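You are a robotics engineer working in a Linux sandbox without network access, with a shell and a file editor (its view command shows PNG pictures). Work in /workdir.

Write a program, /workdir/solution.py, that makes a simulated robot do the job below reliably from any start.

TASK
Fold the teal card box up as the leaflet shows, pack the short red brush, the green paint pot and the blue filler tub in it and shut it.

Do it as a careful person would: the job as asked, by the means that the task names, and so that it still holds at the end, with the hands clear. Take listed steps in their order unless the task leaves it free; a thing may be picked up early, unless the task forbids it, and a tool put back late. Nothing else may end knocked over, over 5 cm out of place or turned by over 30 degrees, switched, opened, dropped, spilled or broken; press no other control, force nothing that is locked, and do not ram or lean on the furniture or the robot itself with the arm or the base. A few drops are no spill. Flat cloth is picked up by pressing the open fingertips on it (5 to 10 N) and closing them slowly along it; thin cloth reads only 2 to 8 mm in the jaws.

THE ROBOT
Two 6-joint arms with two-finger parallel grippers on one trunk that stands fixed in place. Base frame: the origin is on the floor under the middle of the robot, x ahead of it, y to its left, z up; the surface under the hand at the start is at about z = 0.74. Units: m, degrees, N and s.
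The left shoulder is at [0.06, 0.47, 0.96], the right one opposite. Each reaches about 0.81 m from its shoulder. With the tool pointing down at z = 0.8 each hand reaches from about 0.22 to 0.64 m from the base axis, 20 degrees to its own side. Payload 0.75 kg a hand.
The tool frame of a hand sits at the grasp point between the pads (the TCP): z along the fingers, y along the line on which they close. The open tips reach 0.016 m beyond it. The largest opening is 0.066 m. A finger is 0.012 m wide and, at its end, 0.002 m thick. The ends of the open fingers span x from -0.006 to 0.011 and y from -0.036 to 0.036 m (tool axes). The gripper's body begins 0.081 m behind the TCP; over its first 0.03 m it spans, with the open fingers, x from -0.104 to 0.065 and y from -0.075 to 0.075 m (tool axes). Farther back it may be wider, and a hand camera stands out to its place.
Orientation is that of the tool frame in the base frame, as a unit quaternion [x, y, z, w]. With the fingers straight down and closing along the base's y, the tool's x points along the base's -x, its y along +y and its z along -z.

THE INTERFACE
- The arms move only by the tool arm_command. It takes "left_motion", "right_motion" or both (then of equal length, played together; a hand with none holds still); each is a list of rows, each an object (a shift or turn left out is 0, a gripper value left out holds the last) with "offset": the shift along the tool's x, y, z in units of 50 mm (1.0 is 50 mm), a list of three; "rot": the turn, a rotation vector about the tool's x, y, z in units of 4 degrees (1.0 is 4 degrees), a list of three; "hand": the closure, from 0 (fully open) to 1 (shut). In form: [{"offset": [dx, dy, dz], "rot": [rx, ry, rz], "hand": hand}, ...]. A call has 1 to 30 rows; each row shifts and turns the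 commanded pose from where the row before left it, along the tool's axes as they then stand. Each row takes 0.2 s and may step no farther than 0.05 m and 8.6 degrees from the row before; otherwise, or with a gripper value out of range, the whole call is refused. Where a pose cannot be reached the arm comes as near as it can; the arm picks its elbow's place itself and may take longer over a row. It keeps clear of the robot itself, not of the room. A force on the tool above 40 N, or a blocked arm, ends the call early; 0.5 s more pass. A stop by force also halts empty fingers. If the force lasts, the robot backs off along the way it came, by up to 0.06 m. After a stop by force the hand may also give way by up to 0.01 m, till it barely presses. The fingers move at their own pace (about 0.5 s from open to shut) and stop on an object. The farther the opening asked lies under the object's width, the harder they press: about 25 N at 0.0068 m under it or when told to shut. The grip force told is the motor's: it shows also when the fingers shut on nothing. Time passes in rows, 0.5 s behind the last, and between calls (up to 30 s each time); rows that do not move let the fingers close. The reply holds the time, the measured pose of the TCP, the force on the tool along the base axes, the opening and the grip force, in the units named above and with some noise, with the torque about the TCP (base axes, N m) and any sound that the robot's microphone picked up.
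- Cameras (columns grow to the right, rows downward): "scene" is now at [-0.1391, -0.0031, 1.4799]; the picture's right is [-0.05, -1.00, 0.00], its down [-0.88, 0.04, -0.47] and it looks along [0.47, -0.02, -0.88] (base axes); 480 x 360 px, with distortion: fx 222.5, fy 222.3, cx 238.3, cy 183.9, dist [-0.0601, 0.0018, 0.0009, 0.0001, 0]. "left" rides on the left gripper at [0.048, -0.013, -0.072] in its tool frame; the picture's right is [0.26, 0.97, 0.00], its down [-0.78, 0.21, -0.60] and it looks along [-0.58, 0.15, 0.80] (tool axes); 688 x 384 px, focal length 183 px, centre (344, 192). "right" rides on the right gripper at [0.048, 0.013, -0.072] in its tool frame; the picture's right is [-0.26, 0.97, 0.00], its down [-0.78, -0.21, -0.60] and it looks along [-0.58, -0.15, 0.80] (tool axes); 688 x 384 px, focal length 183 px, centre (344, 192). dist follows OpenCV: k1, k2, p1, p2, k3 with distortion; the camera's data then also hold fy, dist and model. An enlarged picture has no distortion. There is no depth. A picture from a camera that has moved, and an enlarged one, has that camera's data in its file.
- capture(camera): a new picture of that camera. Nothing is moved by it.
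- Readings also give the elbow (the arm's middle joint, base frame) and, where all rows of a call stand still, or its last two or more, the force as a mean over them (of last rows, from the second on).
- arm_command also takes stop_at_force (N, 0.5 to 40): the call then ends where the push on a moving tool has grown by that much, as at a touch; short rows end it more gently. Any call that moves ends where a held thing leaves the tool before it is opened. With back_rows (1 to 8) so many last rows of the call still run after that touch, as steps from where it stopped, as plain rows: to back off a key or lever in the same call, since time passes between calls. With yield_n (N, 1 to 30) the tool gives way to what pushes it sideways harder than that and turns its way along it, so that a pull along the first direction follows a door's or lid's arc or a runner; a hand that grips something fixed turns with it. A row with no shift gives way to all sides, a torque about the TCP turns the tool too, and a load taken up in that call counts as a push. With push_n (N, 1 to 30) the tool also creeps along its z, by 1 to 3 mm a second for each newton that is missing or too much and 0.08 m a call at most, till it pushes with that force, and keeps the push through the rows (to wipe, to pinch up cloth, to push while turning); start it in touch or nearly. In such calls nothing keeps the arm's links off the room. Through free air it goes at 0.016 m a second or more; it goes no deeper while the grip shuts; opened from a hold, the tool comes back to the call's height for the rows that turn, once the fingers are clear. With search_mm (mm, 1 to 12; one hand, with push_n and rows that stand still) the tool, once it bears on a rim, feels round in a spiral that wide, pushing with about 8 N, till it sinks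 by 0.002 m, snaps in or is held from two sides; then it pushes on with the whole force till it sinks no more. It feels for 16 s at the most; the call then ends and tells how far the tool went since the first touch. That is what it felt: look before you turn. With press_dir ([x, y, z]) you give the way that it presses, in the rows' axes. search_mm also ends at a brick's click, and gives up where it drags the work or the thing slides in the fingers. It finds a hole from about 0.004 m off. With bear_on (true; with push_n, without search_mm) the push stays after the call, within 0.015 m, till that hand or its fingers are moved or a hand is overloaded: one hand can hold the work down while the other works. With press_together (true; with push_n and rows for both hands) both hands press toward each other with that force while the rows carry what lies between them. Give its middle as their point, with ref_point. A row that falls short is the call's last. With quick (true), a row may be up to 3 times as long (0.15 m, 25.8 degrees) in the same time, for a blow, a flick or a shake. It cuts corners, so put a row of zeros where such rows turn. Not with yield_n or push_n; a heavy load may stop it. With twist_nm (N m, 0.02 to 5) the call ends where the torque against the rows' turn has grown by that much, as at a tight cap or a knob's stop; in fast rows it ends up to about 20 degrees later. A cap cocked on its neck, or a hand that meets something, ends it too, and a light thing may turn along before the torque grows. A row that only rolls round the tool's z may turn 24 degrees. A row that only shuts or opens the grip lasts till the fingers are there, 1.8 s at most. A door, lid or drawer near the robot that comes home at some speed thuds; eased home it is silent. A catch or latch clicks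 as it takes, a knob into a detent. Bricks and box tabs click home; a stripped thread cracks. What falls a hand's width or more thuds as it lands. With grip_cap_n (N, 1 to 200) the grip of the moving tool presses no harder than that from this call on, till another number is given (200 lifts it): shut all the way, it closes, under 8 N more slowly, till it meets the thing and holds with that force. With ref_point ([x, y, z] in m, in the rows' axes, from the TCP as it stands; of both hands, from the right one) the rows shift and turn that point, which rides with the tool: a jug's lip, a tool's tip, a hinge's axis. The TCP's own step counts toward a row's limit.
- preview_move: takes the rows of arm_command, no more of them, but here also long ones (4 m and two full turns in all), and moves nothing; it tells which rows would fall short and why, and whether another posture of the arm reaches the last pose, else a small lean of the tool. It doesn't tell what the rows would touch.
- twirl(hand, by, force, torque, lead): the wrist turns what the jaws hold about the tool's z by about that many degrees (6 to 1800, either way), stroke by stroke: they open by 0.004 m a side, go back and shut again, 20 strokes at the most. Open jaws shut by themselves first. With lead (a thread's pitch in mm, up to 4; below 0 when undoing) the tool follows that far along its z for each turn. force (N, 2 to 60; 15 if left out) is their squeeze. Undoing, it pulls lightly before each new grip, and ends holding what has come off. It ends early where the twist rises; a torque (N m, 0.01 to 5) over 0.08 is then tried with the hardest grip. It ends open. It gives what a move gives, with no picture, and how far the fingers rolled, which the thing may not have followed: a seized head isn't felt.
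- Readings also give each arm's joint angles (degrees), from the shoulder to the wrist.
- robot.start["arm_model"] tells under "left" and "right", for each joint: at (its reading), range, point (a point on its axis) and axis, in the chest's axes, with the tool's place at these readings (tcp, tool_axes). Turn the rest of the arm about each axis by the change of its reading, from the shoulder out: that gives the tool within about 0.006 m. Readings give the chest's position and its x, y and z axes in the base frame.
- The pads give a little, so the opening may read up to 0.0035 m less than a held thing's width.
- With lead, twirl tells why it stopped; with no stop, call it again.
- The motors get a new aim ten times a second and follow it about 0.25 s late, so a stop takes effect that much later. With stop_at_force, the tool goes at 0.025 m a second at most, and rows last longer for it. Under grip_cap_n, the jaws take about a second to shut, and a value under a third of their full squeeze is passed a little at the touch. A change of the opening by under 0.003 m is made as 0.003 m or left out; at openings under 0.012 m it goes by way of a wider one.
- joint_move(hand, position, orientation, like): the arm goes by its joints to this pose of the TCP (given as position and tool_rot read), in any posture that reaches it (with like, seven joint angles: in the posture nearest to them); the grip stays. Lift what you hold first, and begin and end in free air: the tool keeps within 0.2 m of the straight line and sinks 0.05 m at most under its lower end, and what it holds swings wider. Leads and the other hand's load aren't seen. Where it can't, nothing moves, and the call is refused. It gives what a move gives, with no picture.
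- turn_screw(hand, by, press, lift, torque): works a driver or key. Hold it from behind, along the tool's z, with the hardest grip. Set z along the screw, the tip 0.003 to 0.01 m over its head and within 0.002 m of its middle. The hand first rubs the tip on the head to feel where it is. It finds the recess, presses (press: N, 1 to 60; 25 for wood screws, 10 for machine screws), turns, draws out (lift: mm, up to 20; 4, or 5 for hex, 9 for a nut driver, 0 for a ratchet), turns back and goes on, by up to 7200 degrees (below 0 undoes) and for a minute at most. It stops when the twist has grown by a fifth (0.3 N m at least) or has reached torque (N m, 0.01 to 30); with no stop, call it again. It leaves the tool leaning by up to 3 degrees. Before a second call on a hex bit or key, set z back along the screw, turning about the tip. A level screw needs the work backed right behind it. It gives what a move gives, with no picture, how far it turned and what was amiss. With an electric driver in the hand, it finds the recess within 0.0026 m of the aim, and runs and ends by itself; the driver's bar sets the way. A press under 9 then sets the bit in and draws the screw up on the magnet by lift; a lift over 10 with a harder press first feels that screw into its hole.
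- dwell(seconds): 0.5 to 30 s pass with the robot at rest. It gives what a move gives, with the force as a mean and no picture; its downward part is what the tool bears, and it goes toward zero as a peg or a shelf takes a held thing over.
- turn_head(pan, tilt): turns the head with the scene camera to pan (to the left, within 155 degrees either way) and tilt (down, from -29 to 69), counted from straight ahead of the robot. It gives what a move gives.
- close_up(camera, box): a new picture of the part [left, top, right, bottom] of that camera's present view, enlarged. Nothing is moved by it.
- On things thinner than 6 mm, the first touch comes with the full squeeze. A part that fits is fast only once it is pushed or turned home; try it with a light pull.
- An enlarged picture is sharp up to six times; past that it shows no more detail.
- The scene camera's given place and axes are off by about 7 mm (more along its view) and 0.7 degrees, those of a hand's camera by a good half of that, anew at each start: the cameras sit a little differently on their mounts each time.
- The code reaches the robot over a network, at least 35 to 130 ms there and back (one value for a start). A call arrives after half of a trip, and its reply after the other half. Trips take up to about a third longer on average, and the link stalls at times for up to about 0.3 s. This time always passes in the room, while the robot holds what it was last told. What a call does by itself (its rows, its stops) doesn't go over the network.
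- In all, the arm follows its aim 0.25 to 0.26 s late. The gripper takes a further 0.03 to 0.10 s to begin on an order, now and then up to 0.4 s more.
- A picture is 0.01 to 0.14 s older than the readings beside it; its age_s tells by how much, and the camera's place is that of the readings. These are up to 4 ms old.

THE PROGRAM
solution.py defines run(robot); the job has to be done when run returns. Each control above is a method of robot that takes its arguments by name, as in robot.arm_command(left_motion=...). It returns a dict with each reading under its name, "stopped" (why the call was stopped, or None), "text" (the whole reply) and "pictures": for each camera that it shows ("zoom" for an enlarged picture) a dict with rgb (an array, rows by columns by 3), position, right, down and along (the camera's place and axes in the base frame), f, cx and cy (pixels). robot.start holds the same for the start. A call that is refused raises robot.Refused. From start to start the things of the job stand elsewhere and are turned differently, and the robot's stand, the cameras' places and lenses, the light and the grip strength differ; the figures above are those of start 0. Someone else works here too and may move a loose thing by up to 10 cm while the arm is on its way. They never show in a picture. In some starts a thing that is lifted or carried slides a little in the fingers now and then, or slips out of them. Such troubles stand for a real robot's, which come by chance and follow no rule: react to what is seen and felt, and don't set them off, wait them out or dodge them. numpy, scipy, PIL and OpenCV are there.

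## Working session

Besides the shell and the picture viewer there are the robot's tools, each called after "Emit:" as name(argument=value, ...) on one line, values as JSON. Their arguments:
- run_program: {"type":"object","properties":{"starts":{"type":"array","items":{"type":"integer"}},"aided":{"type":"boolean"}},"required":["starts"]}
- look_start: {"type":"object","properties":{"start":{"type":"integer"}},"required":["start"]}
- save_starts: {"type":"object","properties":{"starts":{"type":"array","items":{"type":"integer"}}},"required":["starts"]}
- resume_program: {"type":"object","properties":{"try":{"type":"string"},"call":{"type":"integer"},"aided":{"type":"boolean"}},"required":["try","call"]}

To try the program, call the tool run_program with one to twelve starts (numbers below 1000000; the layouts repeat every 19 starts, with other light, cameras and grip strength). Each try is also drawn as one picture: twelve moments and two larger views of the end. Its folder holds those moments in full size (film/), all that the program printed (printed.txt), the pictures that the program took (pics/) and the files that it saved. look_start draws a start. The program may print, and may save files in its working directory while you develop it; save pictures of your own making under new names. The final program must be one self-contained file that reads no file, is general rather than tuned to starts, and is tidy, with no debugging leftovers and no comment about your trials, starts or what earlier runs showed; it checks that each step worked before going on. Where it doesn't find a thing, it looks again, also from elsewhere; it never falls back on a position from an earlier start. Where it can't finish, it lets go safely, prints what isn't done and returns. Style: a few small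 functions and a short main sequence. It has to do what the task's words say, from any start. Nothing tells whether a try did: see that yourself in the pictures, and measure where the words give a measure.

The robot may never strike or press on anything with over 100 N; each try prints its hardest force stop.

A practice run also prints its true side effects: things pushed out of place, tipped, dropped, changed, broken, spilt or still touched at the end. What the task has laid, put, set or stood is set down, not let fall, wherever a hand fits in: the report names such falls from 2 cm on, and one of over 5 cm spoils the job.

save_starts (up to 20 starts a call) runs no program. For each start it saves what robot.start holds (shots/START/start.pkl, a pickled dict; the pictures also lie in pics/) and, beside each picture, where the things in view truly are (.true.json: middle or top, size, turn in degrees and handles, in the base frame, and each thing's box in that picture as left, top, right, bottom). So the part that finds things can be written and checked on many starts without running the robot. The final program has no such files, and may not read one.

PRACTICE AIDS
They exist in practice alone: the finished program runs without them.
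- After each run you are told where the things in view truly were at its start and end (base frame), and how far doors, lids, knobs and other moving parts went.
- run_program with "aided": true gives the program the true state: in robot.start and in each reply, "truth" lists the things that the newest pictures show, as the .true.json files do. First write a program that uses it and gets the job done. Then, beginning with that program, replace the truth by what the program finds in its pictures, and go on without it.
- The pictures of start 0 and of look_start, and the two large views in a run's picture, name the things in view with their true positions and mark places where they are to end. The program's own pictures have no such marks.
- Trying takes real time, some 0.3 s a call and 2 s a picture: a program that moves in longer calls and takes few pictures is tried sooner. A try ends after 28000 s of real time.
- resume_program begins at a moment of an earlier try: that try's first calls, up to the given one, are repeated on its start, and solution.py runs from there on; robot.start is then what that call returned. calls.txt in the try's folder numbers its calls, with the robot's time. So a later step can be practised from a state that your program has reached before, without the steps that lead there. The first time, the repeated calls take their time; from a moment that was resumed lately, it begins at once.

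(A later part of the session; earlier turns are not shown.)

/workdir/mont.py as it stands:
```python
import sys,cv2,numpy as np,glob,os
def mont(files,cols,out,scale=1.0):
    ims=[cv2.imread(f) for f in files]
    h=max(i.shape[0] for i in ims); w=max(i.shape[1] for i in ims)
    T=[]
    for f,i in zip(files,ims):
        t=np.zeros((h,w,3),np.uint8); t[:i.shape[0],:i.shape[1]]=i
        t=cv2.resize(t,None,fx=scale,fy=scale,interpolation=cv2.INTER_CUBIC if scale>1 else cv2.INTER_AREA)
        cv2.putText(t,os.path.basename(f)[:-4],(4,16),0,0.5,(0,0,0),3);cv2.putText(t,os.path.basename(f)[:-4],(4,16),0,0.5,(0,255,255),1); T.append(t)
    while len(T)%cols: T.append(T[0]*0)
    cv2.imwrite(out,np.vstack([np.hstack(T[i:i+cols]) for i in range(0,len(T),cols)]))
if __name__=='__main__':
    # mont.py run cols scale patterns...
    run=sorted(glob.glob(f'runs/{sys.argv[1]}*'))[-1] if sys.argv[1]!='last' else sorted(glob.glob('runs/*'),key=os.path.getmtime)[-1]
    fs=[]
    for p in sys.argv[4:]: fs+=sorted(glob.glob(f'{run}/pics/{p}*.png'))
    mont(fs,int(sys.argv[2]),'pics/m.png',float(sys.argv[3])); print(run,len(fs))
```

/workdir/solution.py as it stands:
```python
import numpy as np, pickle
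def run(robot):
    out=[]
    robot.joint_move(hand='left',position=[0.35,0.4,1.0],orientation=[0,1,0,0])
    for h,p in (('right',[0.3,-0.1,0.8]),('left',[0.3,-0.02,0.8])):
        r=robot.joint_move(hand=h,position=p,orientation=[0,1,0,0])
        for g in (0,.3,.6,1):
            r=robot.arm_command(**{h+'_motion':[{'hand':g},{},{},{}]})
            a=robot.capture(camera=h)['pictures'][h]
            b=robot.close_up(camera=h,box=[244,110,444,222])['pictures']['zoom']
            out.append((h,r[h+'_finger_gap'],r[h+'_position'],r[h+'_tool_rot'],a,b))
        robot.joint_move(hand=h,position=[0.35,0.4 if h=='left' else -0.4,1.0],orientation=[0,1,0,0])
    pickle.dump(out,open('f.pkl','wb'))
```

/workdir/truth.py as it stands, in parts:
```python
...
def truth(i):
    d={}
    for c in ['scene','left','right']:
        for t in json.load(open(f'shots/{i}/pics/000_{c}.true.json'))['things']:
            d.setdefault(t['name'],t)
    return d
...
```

View /workdir/pics/m_right.png

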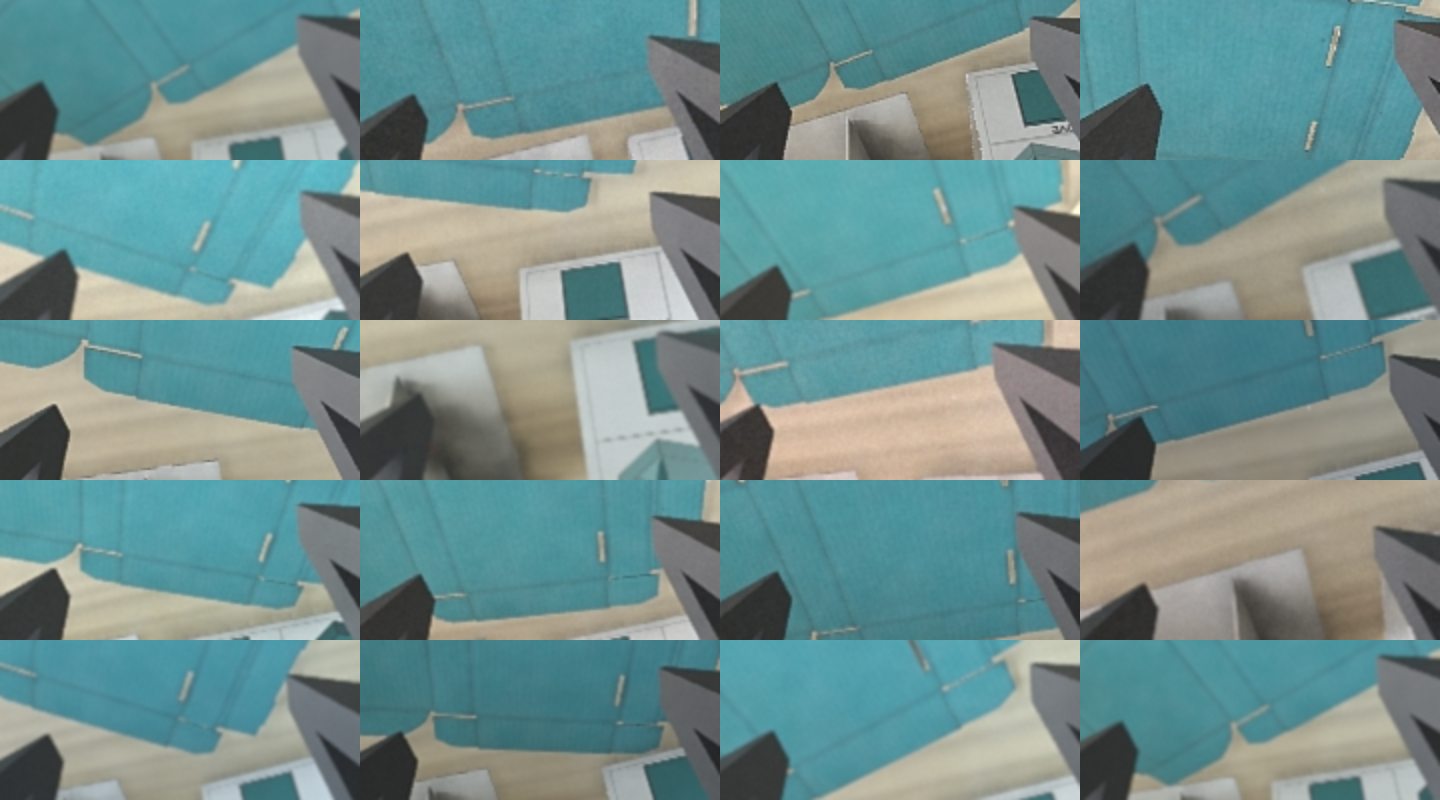

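```bash
cd /workdir; cat > lib.py <<'E'
import cv2
import numpy as np
from scipy.ndimage import map_coordinates
from scipy.optimize import least_squares
from scipy.spatial.transform import Rotation

# ---------------------------------------------------------------- geometry (mm, degrees)

TABLE = 740.0
X, Y, Z = np.eye(3)


def unit(v):
    return np.asarray(v, float) / np.linalg.norm(v, axis=-1, keepdims=True)


def turn(axis, degrees):
    return Rotation.from_rotvec(np.asarray(axis, float) * np.radians(degrees)).as_matrix()


def pose(p=(0, 0, 0), R=np.eye(3)):
    T = np.eye(4)
    T[:3, :3], T[:3, 3] = R, p
    return T


def about(point, axis, degrees):
    R = turn(axis, degrees)
    return pose(point - R @ np.asarray(point, float), R)


def inv(T):
    return pose(-T[:3, :3].T @ T[:3, 3], T[:3, :3].T)


def apply(T, P):
    return np.asarray(P, float) @ T[:3, :3].T + T[:3, 3]


def nudge(x):
    return pose(x[:3], turn(x[3:6], 1))


def rotvec(R):
    return Rotation.from_matrix(R).as_rotvec(degrees=True)


def gap_between(A, B):
    return np.r_[B[:3, 3] - A[:3, 3], rotvec(B[:3, :3] @ A[:3, :3].T)]


def orthonormal(R):
    U, _, V = np.linalg.svd(R)
    return U @ V


def between(A, B, t):
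    d = gap_between(A, B) * t
    return pose(A[:3, 3] + d[:3], turn(d[3:], 1) @ A[:3, :3])


def aim(p, fingers, closing):
    z = unit(fingers)
    y = unit(closing - z * (z @ closing))
    return pose(p, np.array([np.cross(y, z), y, z]).T)


# ---------------------------------------------------------------- pictures

class Picture:
    def __init__(self, data):
        self.rgb = data['rgb'].astype(np.float32)
        self.T = pose(np.array(data['position']) * 1000,
                      orthonormal(np.array([data['right'], data['down'], data['along']]).T))
        self.f = np.array([data['f'], data.get('fy', data['f'])])
        self.c = np.array([data['cx'], data['cy']]) - 0.5
        self.k = data.get('dist', [0, 0])
        self.smooth = cv2.GaussianBlur(self.rgb, (0, 0), 0.8)
        self.teal = self.smooth[..., 1:].mean(-1) - self.smooth[..., 0]

    def pixel(self, P, T=None):
        P = apply(inv(self.T if T is None else T), P)
        x = P[..., :2] / np.maximum(P[..., 2:], 1)
        r = np.minimum((x ** 2).sum(-1, keepdims=True), 3)
        return x * (1 + self.k[0] * r + self.k[1] * r * r) * self.f + self.c

    def inside(self, p, margin=4):
        h, w = self.teal.shape
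        return (p[..., 0] > margin) & (p[..., 0] < w - 1 - margin) & (p[..., 1] > margin) & (p[..., 1] < h - 1 - margin)


def sample(image, p):
    return map_coordinates(image, [p[..., 1], p[..., 0]], order=1, mode='nearest')


CARD = 2.8
HALF_OUTLINE = [
    [(0, 183.5), (29.5, 183.5), (31, 186.5), (63.5, 186.5), (65, 183.5), (81.3, 183.5), (84, 133)],
    [(89.5, 144), (120, 144), (130, 124), (130, 85), (131.7, 85), (131.7, -84.5), (130, -84.5), (130, -117),
     (120, -136), (89.5, -136)],
    [(82.2, -138), (95, -143.5), (105, -156), (118.6, -179), (118.6, -274), (82.2, -288), (82.2, -295), (77, -295),
     (65.2, -331.5), (0, -331.5)],
    [(30, 79), (65.5, 79)], [(65.5, 83.3), (30, 83.3)]]


def blank_outline():
    points, normals = [], []
    for side in (1, -1):
        for line in HALF_OUTLINE:
            line = np.array(line, float) * [side, 1]
            for a, b in zip(line[:-1], line[1:]):
                t = unit(b - a)
                for s in np.arange(3, np.linalg.norm(b - a) - 2.9, 3):
                    points.append([*(a + t * s), CARD])
                    normals.append([-side * t[1], side * t[0], 0])
    return np.array(points), np.array(normals)


def teal_edges(pic, T, P, N, reach):
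    p = pic.pixel(P, T)
    t = unit(pic.pixel(P + np.cross(N, Z), T) - p + 1e-9)
    n = np.stack([-t[:, 1], t[:, 0]], 1)
    n *= np.sign(((pic.pixel(P + N, T) - p) * n).sum(1))[:, None]
    s = np.arange(-reach - 2, reach + 2.1, 0.5)
    profile = sample(pic.teal, p[:, None] + s[:, None] * n[:, None])
    drop = (profile[:, :-4] - profile[:, 4:]) * (profile[:, :-4] > 20)
    i, k = np.arange(len(P)), drop.argmax(1).clip(1, len(s) - 6)
    a, b, c = drop[i, k - 1], drop[i, k], drop[i, k + 1]
    off = s[k + 2] + 0.25 * (a - c) / np.minimum(a - 2 * b + c, -1e-6)
    ok = pic.inside(p) & (apply(inv(T), P)[:, 2] > 30) & (b > 12) & (abs(off) < reach + 0.5)
    if reach > 5:
        ok &= sample(pic.teal, p + (off + 5)[:, None] * n) < 3
    return ok, p + off[:, None] * n, n


def locate_camera(pic, T, reaches=(30, 20, 12, 8, 5, 3, 2, 2)):
    """Pose of the camera over the flat blank and its information matrix, from a first guess T."""
    P, N = blank_outline()
    for reach in reaches:
        ok, found, n = teal_edges(pic, T, P, N, reach)
        if ok.sum() < 30:
            return None
        for _ in range(4):
            def miss(x):
                return ((pic.pixel(P[ok], T @ nudge(x)) - found[ok]) * n[ok]).sum(1)
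            r = miss(np.zeros(6))
            J = np.stack([(miss(e * 0.01) - r) / 0.01 for e in np.eye(6)], 1)
            w = 1 / (1 + (r / (reach / 5 + 0.1)) ** 2)
            A = J.T @ (J * w[:, None])
            T = T @ nudge(-np.linalg.solve(A + np.eye(6) * reach * 0.01, J.T @ (w * r)))
    return (T, A, (abs(r) < 1).sum()) if (abs(r) < 1).mean() > 0.75 else None


# ---------------------------------------------------------------- arms

TIP = pose((2.5, 0, 16))
JOINTS = [0, 1, 3, 4, 5, 6]
SAG = np.array([0, 0.62, 0.45, 0, 0.05, 0])
PLAY = np.array([0.33, 0.55, 0.55, 0.55, 0.4, 0.6])


class Arm:
    def __init__(self, robot, name):
        self.robot, self.name = robot, name
        model, chest = robot.start['arm_model'][name], np.array(robot.start['chest position'])
        self.at, self.range = np.array(model['at'])[JOINTS], np.array(model['range'])[JOINTS]
        self.points, self.axes = (np.array(model['point'])[JOINTS] + chest) * 1000, unit(model['axis'][:2] + model['axis'][3:])
        self.home = pose((model['tcp'] + chest) * 1000, orthonormal(np.array(model['tool_axes']).T)) @ TIP
        self.error = np.zeros(12)
        self.views = []
        self.read(robot.start)
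        self.command, self.lead = self.told, np.zeros(6)
        self.mount = inv(self.told) @ Picture(robot.start['pictures'][name]).T

    def chain(self, q):
        T, points, axes = np.eye(4), [], []
        for point, axis, angle in zip(self.points, self.axes, q - self.at):
            points.append(apply(T, point))
            axes.append(T[:3, :3] @ axis)
            T = T @ about(point, axis, angle)
        return T @ self.home, np.array(points), np.array(axes)

    def solve(self, T, q):
        for _ in range(40):
            F, points, axes = self.chain(q)
            e = gap_between(F, T) * [1, 1, 1, 3, 3, 3]
            if np.linalg.norm(e) < 0.02:
                break
            J = np.vstack([np.cross(axes, F[:3, 3] - points).T * np.pi / 180, 3 * axes.T])
            step = np.linalg.solve(J.T @ J + 1e-3 * np.eye(6), J.T @ e)
            q = np.clip(q + step / max(1, abs(step).max() / 20), *self.range.T)
        return q, np.linalg.norm(e)

    def base(self, error):
        return about(np.array([350.0, 0, TABLE]), np.r_[error[9:11], 0], 1) @ pose(error[6:9])

    def true_pose(self, q, error=None):
        error = self.error if error is None else error
        return self.base(error) @ self.chain(q + error[:6])[0]

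    def joints_for(self, T, q):
        q, miss = self.solve(inv(self.base(self.error)) @ T, q + self.error[:6])
        return q - self.error[:6], miss

    def read(self, reply):
        get = lambda key: np.array(reply[f'{self.name}_{key}'])
        self.told = pose(get('position') * 1000, Rotation.from_quat(get('tool_rot')).as_matrix()) @ TIP
        self.q = self.solve(self.told, get('joint angles')[JOINTS])[0]
        self.gap, self.force = get('finger_gap') * 1000, get('contact_force')

    @property
    def T(self):
        return self.true_pose(self.q)

    def rows(self, path, gaps):
        rows, q = [], self.q
        for T, gap in zip(path, gaps):
            before, (q, miss) = q, self.joints_for(T, q)
            if miss > 1:
                raise RuntimeError(f'the {self.name} hand cannot reach {T[:3, 3].round()} {q.round()}')
            self.lead = np.clip(self.lead + (q - before) * 12, -1, 1)
            command = self.chain(np.clip(q - SAG + PLAY * self.lead, *self.range.T))[0]
            step = inv(self.command @ inv(TIP)) @ command @ inv(TIP)
            row = {'offset': list(step[:3, 3] / 50), 'rot': list(rotvec(step[:3, :3]) / 4)}
            if gap is not None:
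                row['hand'] = float(np.clip(1 - gap / 66, 0, 1))
            rows.append(row)
            self.command = command
        return rows

    def jump(self, T, like=None):
        q, miss = self.joints_for(T, self.q if like is None else like)
        self.command = self.chain(q)[0]
        tcp = self.command @ inv(TIP)
        self.read(self.robot.joint_move(hand=self.name, position=list(tcp[:3, 3] / 1000),
                                        orientation=list(Rotation.from_matrix(tcp[:3, :3]).as_quat()),
                                        like=list(np.insert(q, 2, 0))))

    def picture(self):
        return Picture(self.robot.capture(camera=self.name)['pictures'][self.name])

    def find_mount(self):
        pic = Picture(self.robot.close_up(camera=self.name, box=[244, 110, 444, 222])['pictures']['zoom'])
        mask = (pic.teal < 0.55 * np.median(pic.teal[:, 280:400])) & (pic.smooth[..., 1] < 0.85 * np.median(pic.smooth[:, 280:400, 1]))
        mask = cv2.morphologyEx(mask.astype(np.uint8), cv2.MORPH_OPEN, np.ones((3, 3)))
        labels = cv2.connectedComponents(mask)[1]
        corners = np.array([[5, -self.gap / 2, 0], [-5, -self.gap / 2, 0], [5, self.gap / 2, 0], [-5, self.gap / 2, 0]])
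        found = []
        for sign in (-1, 1):
            root = pic.pixel(np.array([0, sign * (self.gap / 2 + 2), -14]), self.mount).round().astype(int)
            patch = labels[max(root[1] - 30, 0):root[1] + 30, max(root[0] - 30, 0):root[0] + 30]
            points = np.argwhere(labels == np.bincount(patch[patch > 0]).argmax())[:, ::-1]
            near = (sign > 0) == (self.name == 'right')
            for way in ([1, -0.7] if near else [0.5, -0.8]), ([1, 0.28] if near else [1, -0.15]):
                reach = points @ unit([-sign * way[0], way[1]])
                found.append(points[reach > reach.max() - 0.7].mean(0))
        fit = least_squares(lambda x: (pic.pixel(corners, pose(x) @ self.mount) - found).ravel(), np.zeros(3), loss='soft_l1')
        self.mount = pose(fit.x) @ self.mount
        print(self.name, 'mount', fit.x.round(1), fit.fun.round(1))

    def calibrate(self, blank):
        pic = self.picture()
        fit = locate_camera(pic, inv(blank) @ self.T @ self.mount)
        if fit is None:
            return False
        camera, info = blank @ fit[0], fit[1]
        spread = np.linalg.inv(info) * 6 + np.diag([0.4, 0.4, 0.4, 0.15, 0.15, 0.15]) ** 2
        self.views.append((self.q, camera, np.linalg.cholesky(np.linalg.inv(spread)).T))
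        before = gap_between(self.T, camera @ inv(self.mount))
        self.refit()
        print(self.name, 'view', fit[2], before.round(1), gap_between(self.T, camera @ inv(self.mount)).round(1))
        return True

    def refit(self):
        prior = np.array([1.5, 1, 1, 2.5, 2.5, 2.5, 10, 10, 10, 0.5, 0.5, 1])

        def miss(error):
            out = [error / prior]
            for q, camera, weight in self.views:
                D = inv(self.true_pose(q, error) @ self.mount) @ camera
                out.append(weight @ np.r_[D[:3, 3], rotvec(D[:3, :3])])
            return np.concatenate(out)
        self.error = least_squares(miss, self.error, loss='soft_l1', f_scale=2).x


def line(A, B, step=25, swing=6):
    d = gap_between(A, B)
    n = int(max(np.linalg.norm(d[:3]) / step, np.linalg.norm(d[3:]) / swing)) + 1
    return [between(A, B, (i + 1) / n) for i in range(n)]
E
cat > dev.py <<'E'

# ================= dev helpers
import pickle
np.set_printoptions(precision=1,suppress=True,linewidth=200)
class Rec:
    def __init__(s,robot): s.r=robot; s.start=robot.start; s.Refused=robot.Refused; s.log=[]; s.truth={t['name']:t for t in robot.start.get('truth',[])}; s.n=0; s.tag=''
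    def __getattr__(s,f):
        def g(**k):
            r=getattr(s.r,f)(**k); s.n+=1
            for c,p in r.get('pictures',{}).items(): cv2.imwrite(f'p{s.n:03d}_{c}_{s.tag}.jpg',p['rgb'][:,:,::-1],[1,92])
            if r.get('truth'): s.truth.update({t['name']:t for t in r['truth']}); s.fresh=[t['name'] for t in r['truth']]
            d={a:b for a,b in r.items() if a!='pictures'}; d['pictures']={c:{a:b for a,b in p.items() if a!='rgb'} for c,p in r.get('pictures',{}).items()}
            s.log.append((s.n,f,k,d))
            if r.get('stopped'): print('STOPPED',s.n,r['stopped'])
            extra=[l for l in r.get('text','').split('\n') if not l.startswith(('left_','right_','time_s','chest','head pan'))]
            if extra and f not in('capture','close_up'): print('TEXT',s.n,' '.join(extra)[:300])
            return r
        return g
    def save(s): pickle.dump((s.start,s.log),open('log.pkl','wb'))
SHORT={'left side':'LS','right side':'RS','left front ear':'LF','right front ear':'RF','front wall':'F','wall top':'T','inner wall':'I','left back ear':'LB','right back ear':'RB','back wall':'B','lid':'L','left lid wing':'LW','right lid wing':'RW','lid flap':'FL'}
class Dev:
    def __init__(s,robot):
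        s.robot=Rec(robot); s.L=Arm(s.robot,'left'); s.R=Arm(s.robot,'right'); s.arms=[s.L,s.R]; s.track=[]
    def true_box(s):
        b=s.robot.truth['teal card box']; return pose([b['centre'][0]*1000,b['centre'][1]*1000,TABLE],turn(Z,b['yaw']+180))
    def play(s,paths,gaps={},**kw):
        n=max(len(p) for p in paths.values())
        for i in range(0,n,30):
            rows={}
            for a,p in paths.items():
                p=list(p)+[p[-1]]*(n-len(p)); g=gaps.get(a); g=list(g)+[g[-1]]*(n-len(g)) if isinstance(g,(list,np.ndarray)) else [g]*n
                rows[a.name+'_motion']=a.rows(p[i:i+30],g[i:i+30])
            r=s.robot.arm_command(**rows,**kw)
            for a in s.arms: a.read(r)
        for a,p in paths.items():
            s.track.append((a.name,a.q,a.solve(a.command,a.q)[0],a.lead.copy(),gap_between(p[-1],a.T)))
    def go(s,a,*Ts,gap=None,step=25,swing=6,**kw):
        A=a.T; path=[]
        for T in Ts: path+=line(A,T,step,swing); A=T
        s.play({a:path},{a:gap},**kw)
        return gap_between(A,a.T)
    def snap(s,tag,P=(0,0,20),w=50):
        s.robot.tag=tag; u,v=s.scene.pixel(apply(s.B,P))
        s.robot.close_up(camera='scene',box=[int(u-w),int(v-w*.75),int(u+w),int(v+w*.75)])
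        t=s.robot.truth; b=t['teal card box']
        print(f'[{s.robot.n}]',tag,'box',np.array(b['centre'])*1000,b['yaw'],b.get('tilt'),' '.join(f"{v}={t['teal card box '+k]['now']:.0f}" for k,v in SHORT.items() if 'teal card box '+k in s.robot.fresh and abs(t['teal card box '+k]['now'])>.5))
    def setup(s):
        for a,y in ((s.L,420),(s.R,-480)): a.jump(aim([300,y,950],-Z,Y))
        s.robot.turn_head(pan=0,tilt=58)
        s.scene=Picture(s.robot.capture(camera='scene')['pictures']['scene']); s.B=s.true_box()
        for a,sg in ((s.R,-1),(s.L,1)):
            for i,(p,tilt,yaw) in enumerate([((0,30*sg,60),(0,0),0),((40,30*sg,90),(20,0),50),((0,50*sg,90),(25,-20),-50),((0,20*sg,90),(10,20),0)]):
                T=s.B@pose(p,turn([-sg*tilt[0],tilt[1],0],1)@turn(Z,yaw)@aim([0,0,0],-Z,Y)[:3,:3])
                s.go(a,T,gap=66)
                if i==0: a.find_mount()
                a.calibrate(s.B)
            print(a.error)
            s.go(a,aim([300,sg*300,900],-Z,Y))
def run(robot):
    d=Dev(robot)
    try: experiment(d)
    except Exception:
        import traceback; print(traceback.format_exc()[-900:])
    finally:
        d.robot.save(); pickle.dump(d.track,open('track.pkl','wb'))
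        open('out.txt','w').write(''.join(OUT))
OUT=[]
def print(*a): OUT.append(' '.join(str(x) for x in a)+'\n')
E
cat > mk <<'E'
#!/bin/bash
cat lib.py dev.py exp/$1.py > solution.py; python3 -m py_compile solution.py
E
chmod +x mk
cat > exp/e3.py <<'E'
def experiment(d):
    d.setup(); L,R,B=d.L,d.R,d.B
    # left holds the base, right lifts the far side wall
    hold=B@aim([-30,50,CARD],[0,-.6,-1],X)
    print('hold',d.go(L,pose([0,0,40])@hold,gap=0)); print(d.go(L,pose([0,0,-2])@hold,step=5),L.force)
    def at(p): return B@aim(p,[-.5,.25,-1],X)
    print(d.go(R,at([145,-30,80]),gap=0))
    print(d.go(R,at([142,-30,15])))
    print(d.go(R,at([142,-30,-1]),step=3),R.force); d.snap('down',(100,0,20))
    print(d.go(R,at([131.5,-30,-1]),step=2),R.force); d.snap('edge',(100,0,20))
    def arc(a,r): return at([86.5+r*np.cos(np.radians(a)),-30,1.4+r*np.sin(np.radians(a))])
    print(d.go(R,arc(10,44),arc(20,42),step=2),R.force); d.snap('a20',(100,0,20))
    print(d.go(R,arc(30,38),arc(45,35),step=3),R.force); d.snap('a45',(100,0,20))
    for top in (60,90,110,130):
        print(d.go(R,*[arc(a,35) for a in range(50,top+1,10)],step=5),R.force); d.snap(f'a{top}',(100,0,20))
        d.go(R,*[arc(a,35) for a in range(top,19,-10)],step=7); d.snap(f'free',(100,0,20))
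    d.robot.dwell(seconds=20); d.snap('wait',(100,0,20))
    d.go(R,at([150,-30,80])); d.go(L,pose([0,0,80])@hold); d.snap('end',(100,0,20))
E
./mk e3
cat > v <<'E'
#!/usr/bin/env python3
import sys,glob,os
from mont import mont
run=sorted(glob.glob('runs/*'),key=os.path.getmtime)[-1] if sys.argv[1]=='last' else sorted(glob.glob(f'runs/{sys.argv[1]}*'))[-1]
fs=[]
for p in sys.argv[4:]: fs+=sorted(glob.glob(f'{run}/p*{p}*.jpg'))
mont(fs,int(sys.argv[2]),'pics/m.png',float(sys.argv[3])); print(run,len(fs))
E
chmod +x v; cat > o <<'E'
#!/bin/bash
cat $(ls -d runs/* | tail -1)/out.txt
E
chmod +x o
```

```text
(no output)
```

Emit:
run_program(starts=[0], aided=true)

```text
start 0: the program ran to its end; ended at 45 s after 26 calls; force stops 0; side effects: kit box is still touched; picture: runs/006_start0/film.png
truly, at the start (base frame, m): teal card box middle [0.324, -0.05, 0.741], turned -160.0 degrees; short red brush middle [0.38, 0.311, 0.748], turned -38.0 degrees; teal card box inside top [0.325, -0.051, 0.743], turned -160.0 degrees; green paint pot middle [0.413, 0.16, 0.757], turned 0.0 degrees; blue filler tub middle [0.491, 0.271, 0.754], turned 42.0 degrees; teal card box left front ear middle [0.388, 0.093, 0.742], turned to -0.0 degrees (shut 90.0, open 0.0); teal card box inner wall middle [0.269, 0.101, 0.742], turned to -0.0 degrees (shut 90.0, open 0.0); teal card box wall top middle [0.278, 0.077, 0.742], turned to -0.0 degrees (shut 90.0, open 0.0); teal card box right side middle [0.222, -0.087, 0.741], turned to 0.0 degrees (shut 90.0, open 0.0); leaflet middle [0.644, 0.089, 0.873], turned -90.0 degrees; teal card box front wall middle [0.287, 0.053, 0.742], turned to 0.0 degrees (shut 90.0, open 0.0); teal card box back wall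 middle [0.362, -0.152, 0.741], turned to 0.0 degrees (shut 90.0, open 0.0); teal card box right front ear middle [0.183, 0.018, 0.742], turned to 0.0 degrees (shut 90.0, open 0.0); teal card box right back ear middle [0.259, -0.189, 0.741], turned to 0.0 degrees (shut 90.0, open 0.0); teal card box left side middle [0.427, -0.012, 0.741], turned to 0.0 degrees (shut 90.0, open 0.0); teal card box left back ear middle [0.464, -0.114, 0.742], turned to 0.0 degrees (shut 90.0, open 0.0)
truly, at the end (base frame, m): teal card box middle [0.326, -0.054, 0.741], turned -160.0 degrees; short red brush middle [0.38, 0.311, 0.748], turned -38.0 degrees; teal card box inside top [0.327, -0.056, 0.743], turned -160.0 degrees; green paint pot middle [0.413, 0.16, 0.757], turned 0.0 degrees; blue filler tub middle [0.491, 0.271, 0.754], turned 42.0 degrees; teal card box front wall middle [0.289, 0.049, 0.742], turned to 0.0 degrees (shut 90.0, open 0.0); teal card box wall top middle [0.28, 0.073, 0.742], turned to -0.0 degrees (shut 90.0, open 0.0); teal card box right side middle [0.223, -0.091, 0.742], turned to 0.0 degrees (shut 90.0, open 0.0); teal card box right front ear middle [0.186, 0.014, 0.742], turned to 0.0 degrees (shut 90.0, open 0.0); teal card box inner wall middle [0.272, 0.097, 0.742], turned to -0.0 degrees (shut 90.0, open 0.0); teal card box left side middle [0.429, -0.017, 0.742], turned to 0.1 degrees (shut 90.0, open 0.0); teal card box left front ear middle [0.391, 0.088, 0.742], turned to 0.0 degrees (shut 90.0, open 0.0); teal card box back wall middle [0.363, -0.157, 0.742], turned to 0.0 degrees (shut 90.0, open 0.0); teal card box right lid wing middle [0.306, -0.291, 0.742], turned to 0.0 degrees (shut 90.0, open 0.0); teal card box right back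 ear middle [0.26, -0.193, 0.742], turned to 0.0 degrees (shut 90.0, open 0.0); teal card box lid middle [0.398, -0.255, 0.742], turned to -0.0 degrees (shut 90.0, open 0.0)
truly, parts that move: teal card box left front ear turns from 90 (shut) to 0 (open) degrees: -0 at the start, -0 to -0 on the way, 0 at the end; teal card box inner wall turns from 90 (shut) to 0 (open) degrees: -0 at the start, -0 to -0 on the way, -0 at the end; teal card box wall top turns from 90 (shut) to 0 (open) degrees: -0 at the start, -0 to -0 on the way, -0 at the end; teal card box right side turns from 90 (shut) to 0 (open) degrees: 0 at the start, 0 to 0 on the way, 0 at the end; teal card box front wall turns from 90 (shut) to 0 (open) degrees: 0 at the start, 0 to 0 on the way, 0 at the end; teal card box back wall turns from 90 (shut) to 0 (open) degrees: 0 at the start, 0 to 0 on the way, 0 at the end; teal card box right front ear turns from 90 (shut) to 0 (open) degrees: 0 at the start, 0 to 0 on the way, 0 at the end; teal card box right back ear turns from 90 (shut) to 0 (open) degrees: 0 at the start, 0 to 0 on the way, 0 at the end
```

```bash
cd /workdir; ./o
```

```text
TEXT 5 right joints allow a turn about the tool's z of: [140.0, -210.0]
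right mount [-5.6 -0.3  2.2] [-0.4 -0.6  0.6  0.3 -0.6 -0.6  0.5  1.6]
right view 135 [ 0.1 -8.1  1.2 -2.1 -0.3  1.8] [-0. -0.  0. -0. -0.  0.]
TEXT 8 right joints allow a turn about the tool's z of: [210.0, -130.0]
right view 187 [ 0.9  2.  -1.  -0.2  0.1 -0.6] [-0.5  0.3 -0.   0.1 -0.2 -0.1]
TEXT 10 right joints allow a turn about the tool's z of: [130.0, -210.0]
right view 239 [ 1.1  2.2 -0.6  0.3  0.5  0.1] [ 0.8  0.5  0.1 -0.1  0.2 -0. ]
TEXT 12 right joints allow a turn about the tool's z of: [150.0, -190.0]
right view 237 [ 0.3 -0.3  0.6 -0.   0.2  0.3] [ 0.1 -0.2  0.2 -0.1  0.1  0.2]
[-0.1 -0.1  0.1 -1.5  1.9 -0.6  2.4  2.8 -0.9 -0.1 -0.   0. ]
TEXT 14 right joints allow a turn about the tool's z of: [140.0, -210.0]
TEXT 15 left joints allow a turn about the tool's z of: [250.0, -90.0]
left mount [ 3.5 -2.2 -8.2] [ 0.6 -0.6 -0.3 -0.2  0.3  0.1 -0.7  0.9]
left view 167 [ 0.7  2.9  4.7 -0.2  3.2  5.4] [ 0.5  0.1 -0.1  0.   0.2  0.1]
TEXT 18 left joints allow a turn about the tool's z of: [290.0, -50.0]
left view 214 [-0.5  0.3 -0.1 -0.1 -0.1 -0.2] [ 0.1  0.2 -0.1 -0.1  0.  -0. ]
TEXT 20 left joints allow a turn about the tool's z of: [240.0, -110.0]
left view 286 [-0.5  2.6 -0.9 -0.4  0.   0.4] [-0.6  0.5  0.1 -0.1 -0.1  0.3]
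TEXT 22 left joints allow a turn about the tool's z of: [230.0, -110.0]
left view 247 [ 0.6  0.8 -0.1  0.  -0.  -0.1] [ 0.5  0.4 -0.   0.  -0.  -0.1]
[-0.6 -0.7  0.4  3.1  1.2  3.7  6.1  2.7 -0.7  0.1 -0.   0. ]
TEXT 24 left joints allow a turn about the tool's z of: [200.0, -140.0]
TEXT 25 left joints allow a turn about the tool's z of: [120.0, -190.0]
hold [-1.2 -0.3 -3.1  0.3 -0.1  0.3]
TEXT 26 left joints allow a turn about the tool's z of: [70.0, -200.0]
[ 2.7 -4.6  5.9 -0.8 -0.4 -0.1] [-5.5  8.4 12.4]
Traceback (most recent call last):
  File "solution.py", line 350, in run
    try: experiment(d)
         ~~~~~~~~~~^^^
  File "solution.py", line 364, in experiment
    print(d.go(R,at([145,-30,80]),gap=0))
          ~~~~^^^^^^^^^^^^^^^^^^^^^^^^^^
  File "solution.py", line 329, in go
    s.play({a:path},{a:gap},**kw)
    ~~~~~~^^^^^^^^^^^^^^^^^^^^^^^
  File "solution.py", line 321, in play
    rows[a.name+'_motion']=a.rows(p[i:i+30],g[i:i+30])
                           ~~~~~~^^^^^^^^^^^^^^^^^^^^^
  File "solution.py", line 220, in rows
    raise RuntimeError(f'the {self.name} hand cannot reach {T[:3, 3].round()} {q.round()}')
RuntimeError: the right hand cannot reach [446. -68. 831.] [ 40.  61.  27.  18. 105.  99.]
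```

```bash
cd /workdir; python3 - <<'E'
s=open('dev.py').read()
s=s.replace("if not l.startswith(('left_','right_','time_s','chest','head pan'))]","if not l.startswith(('left_','right_','time_s','chest','head pan')) and 'joints allow' not in l]")
open('dev.py','w').write(s)
E
cat > exp/e4.py <<'E'
def experiment(d):
    d.setup(); L,R,B=d.L,d.R,d.B
    V=-20
    def tool(u,z,tilt,gap):
        # inner finger's tip at (u,z); outer finger lifted by tilt
        c=np.array([np.cos(np.radians(tilt)),0,np.sin(np.radians(tilt))])
        return B@aim(np.array([u,V,z])+c*gap/2,[c[2],0,-c[0]],-c)
    P=(100,V,20)
    print(d.go(R,tool(70,60,-2.5,66),gap=66)); R.calibrate(B)
    print(d.go(R,tool(70,12,-2.5,66),step=10))
    print(d.go(R,tool(70,CARD-1.5,-2.5,66),step=2),R.force); d.snap('down',P,35); R.picture()
    print(d.go(R,tool(70,CARD-1.5,-2.5,60),gap=60),R.force,R.gap); d.snap('pinch',P,35); R.picture()
    print(d.go(R,tool(70,CARD-1.5,5,57),gap=57,swing=2),R.force,R.gap); d.snap('lift5',P,35)
    print(d.go(R,tool(70,CARD-1.5,12,54),gap=54,swing=2),R.force,R.gap); d.snap('lift12',P,35); R.picture()
    print(d.go(R,tool(73,CARD-.5,12,45),gap=45,swing=2),R.force,R.gap); d.snap('g45',P,35)
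    print(d.go(R,tool(78,CARD+1,6,30),gap=30,swing=2),R.force,R.gap); d.snap('g30',P,35)
    print(d.go(R,tool(82,CARD+3,0,15),gap=15,swing=2),R.force,R.gap); d.snap('g15',P,35)
    def grip(a,r=20): return B@about([86.5,0,1.4],-Y,a-90)@aim([86.5,V,r],-Z,-X)
    print(d.go(R,grip(90),gap=15),R.force,R.gap)
    for top in (90,110,130):
        print(d.go(R,grip(90),gap=15))
        print(d.go(R,grip(90),gap=0),R.force,R.gap)
        print(d.go(R,grip(top),gap=0,swing=4),R.force,R.gap); d.snap(f'top{top}',P,35)
        print(d.go(R,grip(90),gap=66,swing=4),R.force,R.gap); d.snap(f'free',P,35)
    d.go(R,pose([0,0,80])@grip(90)); d.snap('up',P,35)
    d.robot.dwell(seconds=30); d.snap('wait',P,35)
E
./mk e4
```

```text
(no output)
```

Emit:
run_program(starts=[0], aided=true)

```text
start 0: the program ran to its end; ended at 105 s after 67 calls; force stops 0; side effects: none; picture: runs/007_start0/film.png
truly, at the start (base frame, m): teal card box middle [0.324, -0.05, 0.741], turned -160.0 degrees; short red brush middle [0.38, 0.311, 0.748], turned -38.0 degrees; teal card box inside top [0.325, -0.051, 0.743], turned -160.0 degrees; green paint pot middle [0.413, 0.16, 0.757], turned 0.0 degrees; blue filler tub middle [0.491, 0.271, 0.754], turned 42.0 degrees; teal card box left front ear middle [0.388, 0.093, 0.742], turned to -0.0 degrees (shut 90.0, open 0.0); teal card box inner wall middle [0.269, 0.101, 0.742], turned to -0.0 degrees (shut 90.0, open 0.0); teal card box wall top middle [0.278, 0.077, 0.742], turned to -0.0 degrees (shut 90.0, open 0.0); teal card box right side middle [0.222, -0.087, 0.741], turned to 0.0 degrees (shut 90.0, open 0.0); leaflet middle [0.644, 0.089, 0.873], turned -90.0 degrees; teal card box front wall middle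 [0.287, 0.053, 0.742], turned to 0.0 degrees (shut 90.0, open 0.0); teal card box back wall middle [0.362, -0.152, 0.741], turned to 0.0 degrees (shut 90.0, open 0.0); teal card box right front ear middle [0.183, 0.018, 0.742], turned to 0.0 degrees (shut 90.0, open 0.0); teal card box right back ear middle [0.259, -0.189, 0.741], turned to 0.0 degrees (shut 90.0, open 0.0); teal card box left side middle [0.427, -0.012, 0.741], turned to 0.0 degrees (shut 90.0, open 0.0); teal card box left back ear middle [0.464, -0.114, 0.742], turned to 0.0 degrees (shut 90.0, open 0.0)
truly, at the end (base frame, m): teal card box middle [0.297, -0.062, 0.741], turned -158.0 degrees; short red brush middle [0.38, 0.311, 0.748], turned -38.0 degrees; teal card box inside top [0.297, -0.063, 0.743], turned -158.0 degrees; green paint pot middle [0.413, 0.16, 0.757], turned 0.0 degrees; blue filler tub middle [0.491, 0.271, 0.754], turned 42.0 degrees; teal card box left side middle [0.398, -0.02, 0.742], turned to 0.2 degrees (shut 90.0, open 0.0); teal card box left back ear middle [0.439, -0.121, 0.742], turned to 0.3 degrees (shut 90.0, open 0.0); teal card box left front ear middle [0.355, 0.083, 0.742], turned to 0.0 degrees (shut 90.0, open 0.0); teal card box back wall middle [0.338, -0.163, 0.741], turned to -0.0 degrees (shut 90.0, open 0.0); teal card box front wall middle [0.255, 0.039, 0.742], turned to 0.3 degrees (shut 90.0, open 0.0); teal card box left lid wing middle [0.471, -0.224, 0.742], turned to 0.0 degrees (shut 90.0, open 0.0); teal card box wall top middle [0.245, 0.063, 0.742], turned to -0.0 degrees (shut 90.0, open 0.0); teal card box inner wall middle [0.236, 0.087, 0.742], turned to -0.0 degrees (shut 90.0, open 0.0); teal card box lid middle [0.378,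 -0.259, 0.741], turned to 0.0 degrees (shut 90.0, open 0.0); teal card box right side middle [0.196, -0.103, 0.742], turned to 0.1 degrees (shut 90.0, open 0.0); leaflet middle [0.644, 0.089, 0.873], turned -90.0 degrees
truly, parts that move: teal card box left front ear turns from 90 (shut) to 0 (open) degrees: -0 at the start, -0 to -0 on the way, 0 at the end; teal card box inner wall turns from 90 (shut) to 0 (open) degrees: -0 at the start, -0 to -0 on the way, -0 at the end; teal card box wall top turns from 90 (shut) to 0 (open) degrees: -0 at the start, -0 to -0 on the way, -0 at the end; teal card box right side turns from 90 (shut) to 0 (open) degrees: 0 at the start, 0 to 0.1 on the way, 0.1 at the end; teal card box front wall turns from 90 (shut) to 0 (open) degrees: 0 at the start, 0 to 0.3 on the way, 0.3 at the end; teal card box back wall turns from 90 (shut) to 0 (open) degrees: 0 at the start, 0 to 0.1 on the way, -0 at the end; teal card box right front ear turns from 90 (shut) to 0 (open) degrees: 0 at the start, 0 to 0 on the way, 0 at the end; teal card box right back ear turns from 90 (shut) to 0 (open) degrees: 0 at the start, 0 to 0.1 on the way, 0.1 at the end
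```

```bash
cd /workdir; ./o | tail -n +13; ./v last 4 0.8 zoom_[a-z]
```

```text
[-1.4 -3.3 -4.8 -0.6  0.2  0.3]
right view 165 [ 0.1  0.4 -0.2  0.1 -0.3 -0.1] [ 0.2  0.1 -0.1  0.1 -0.2 -0.1]
[-3.6 -1.4 -6.9 -0.6  0.8  0. ]
[-1.4  0.6  2.9  0.  -0.1  0.1] [-0.4  2.2 14.3]
[29] down box [324. -50. 741.] -160.0 0 
[ 1.3  1.6  3.3  0.2 -0.3  0.1] [ 8.3 12.2  4.7] 61.400000000000006
[32] pinch box [325. -49. 741.] -160.0 0 
[ 2.6  1.9  3.5  0.5 -0.5  0. ] [8.3 9.9 3.9] 59.2
[35] lift5 box [325. -49. 741.] -160.0 0 LS=10
[ 3.7  1.6  3.7  0.5 -0.5  0. ] [5.6 6.1 2.3] 53.8
[37] lift12 box [324. -50. 741.] -160.0 0 
[ 3.1  1.8  2.5  0.3 -0.4 -0.4] [3.9 1.6 2.5] 44.5
[40] g45 box [325. -49. 741.] -160.0 0 
[ 0.6  1.6  0.8  0.4 -0.1  0.1] [-6.1 -7.8  5.7] 30.099999999999998
[42] g30 box [325. -49. 741.] -160.0 0 
[-0.6  0.4 -1.3  0.2  0.3  0.1] [-7.7 -9.7  4.2] 15.100000000000001
[44] g15 box [326. -49. 741.] -161.0 0 
[ -3.   -4.3 -11.8  -1.5   0.7   0.1] [10.9 13.4 -4.5] 15.100000000000001
[ -3.8  -1.8 -12.3  -0.6   0.7   0.1]
[-0.8 -2.4 -7.5 -0.9  0.5  0.1] [-1.  -2.  -3.7] 0.0
[ -2.5  -1.6 -10.9  -0.5   0.8  -0.1] [10.  12.7 -4.6] 0.0
[49] top90 box [325. -50. 742.] -161.0 0 
[ -2.6  -5.8 -10.6  -1.5   0.8  -0.4] [ 9.6 13.1 -4.4] 66.10000000000001
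[51] free box [325. -50. 742.] -161.0 0 
[-0.6  0.2 -7.1 -0.2  0.5  0. ]
[-0.8 -1.6 -8.7 -0.6  0.3  0.2] [ 8.3  9.5 -4.8] 0.0
[-2.9 -0.6 -9.7 -0.9  0.4  0. ] [ 5.8  9.7 -4.7] 0.0
[55] top110 box [324. -50. 741.] -161.0 0 
[-2.5 -0.3 -4.6 -0.3  0.5  0.2] [ -9.1 -11.4   2.5] 66.10000000000001
[57] free box [314. -54. 741.] -160.0 0 
[-0.1 -2.4 -7.5 -0.7 -0.  -0.2]
[-4.7 -3.3 -7.5 -1.   1.3  0.3] [ 1.2  0.9 -2.9] 0.0
[-2.3 -3.3 -7.9 -0.7  0.4 -0.5] [ 3.3  4.5 -3.3] 0.0
[61] top130 box [312. -54. 742.] -159.0 0 
[-2.2 -1.  -4.3 -0.3  0.6 -0.1] [ -9.  -10.7   2.6] 65.69999999999999
[63] free box [297. -62. 741.] -158.0 0 
[65] up box [297. -62. 741.] -158.0 0 
[67] wait box [297. -62. 741.] -158.0 0 
runs/007_start0 15
```

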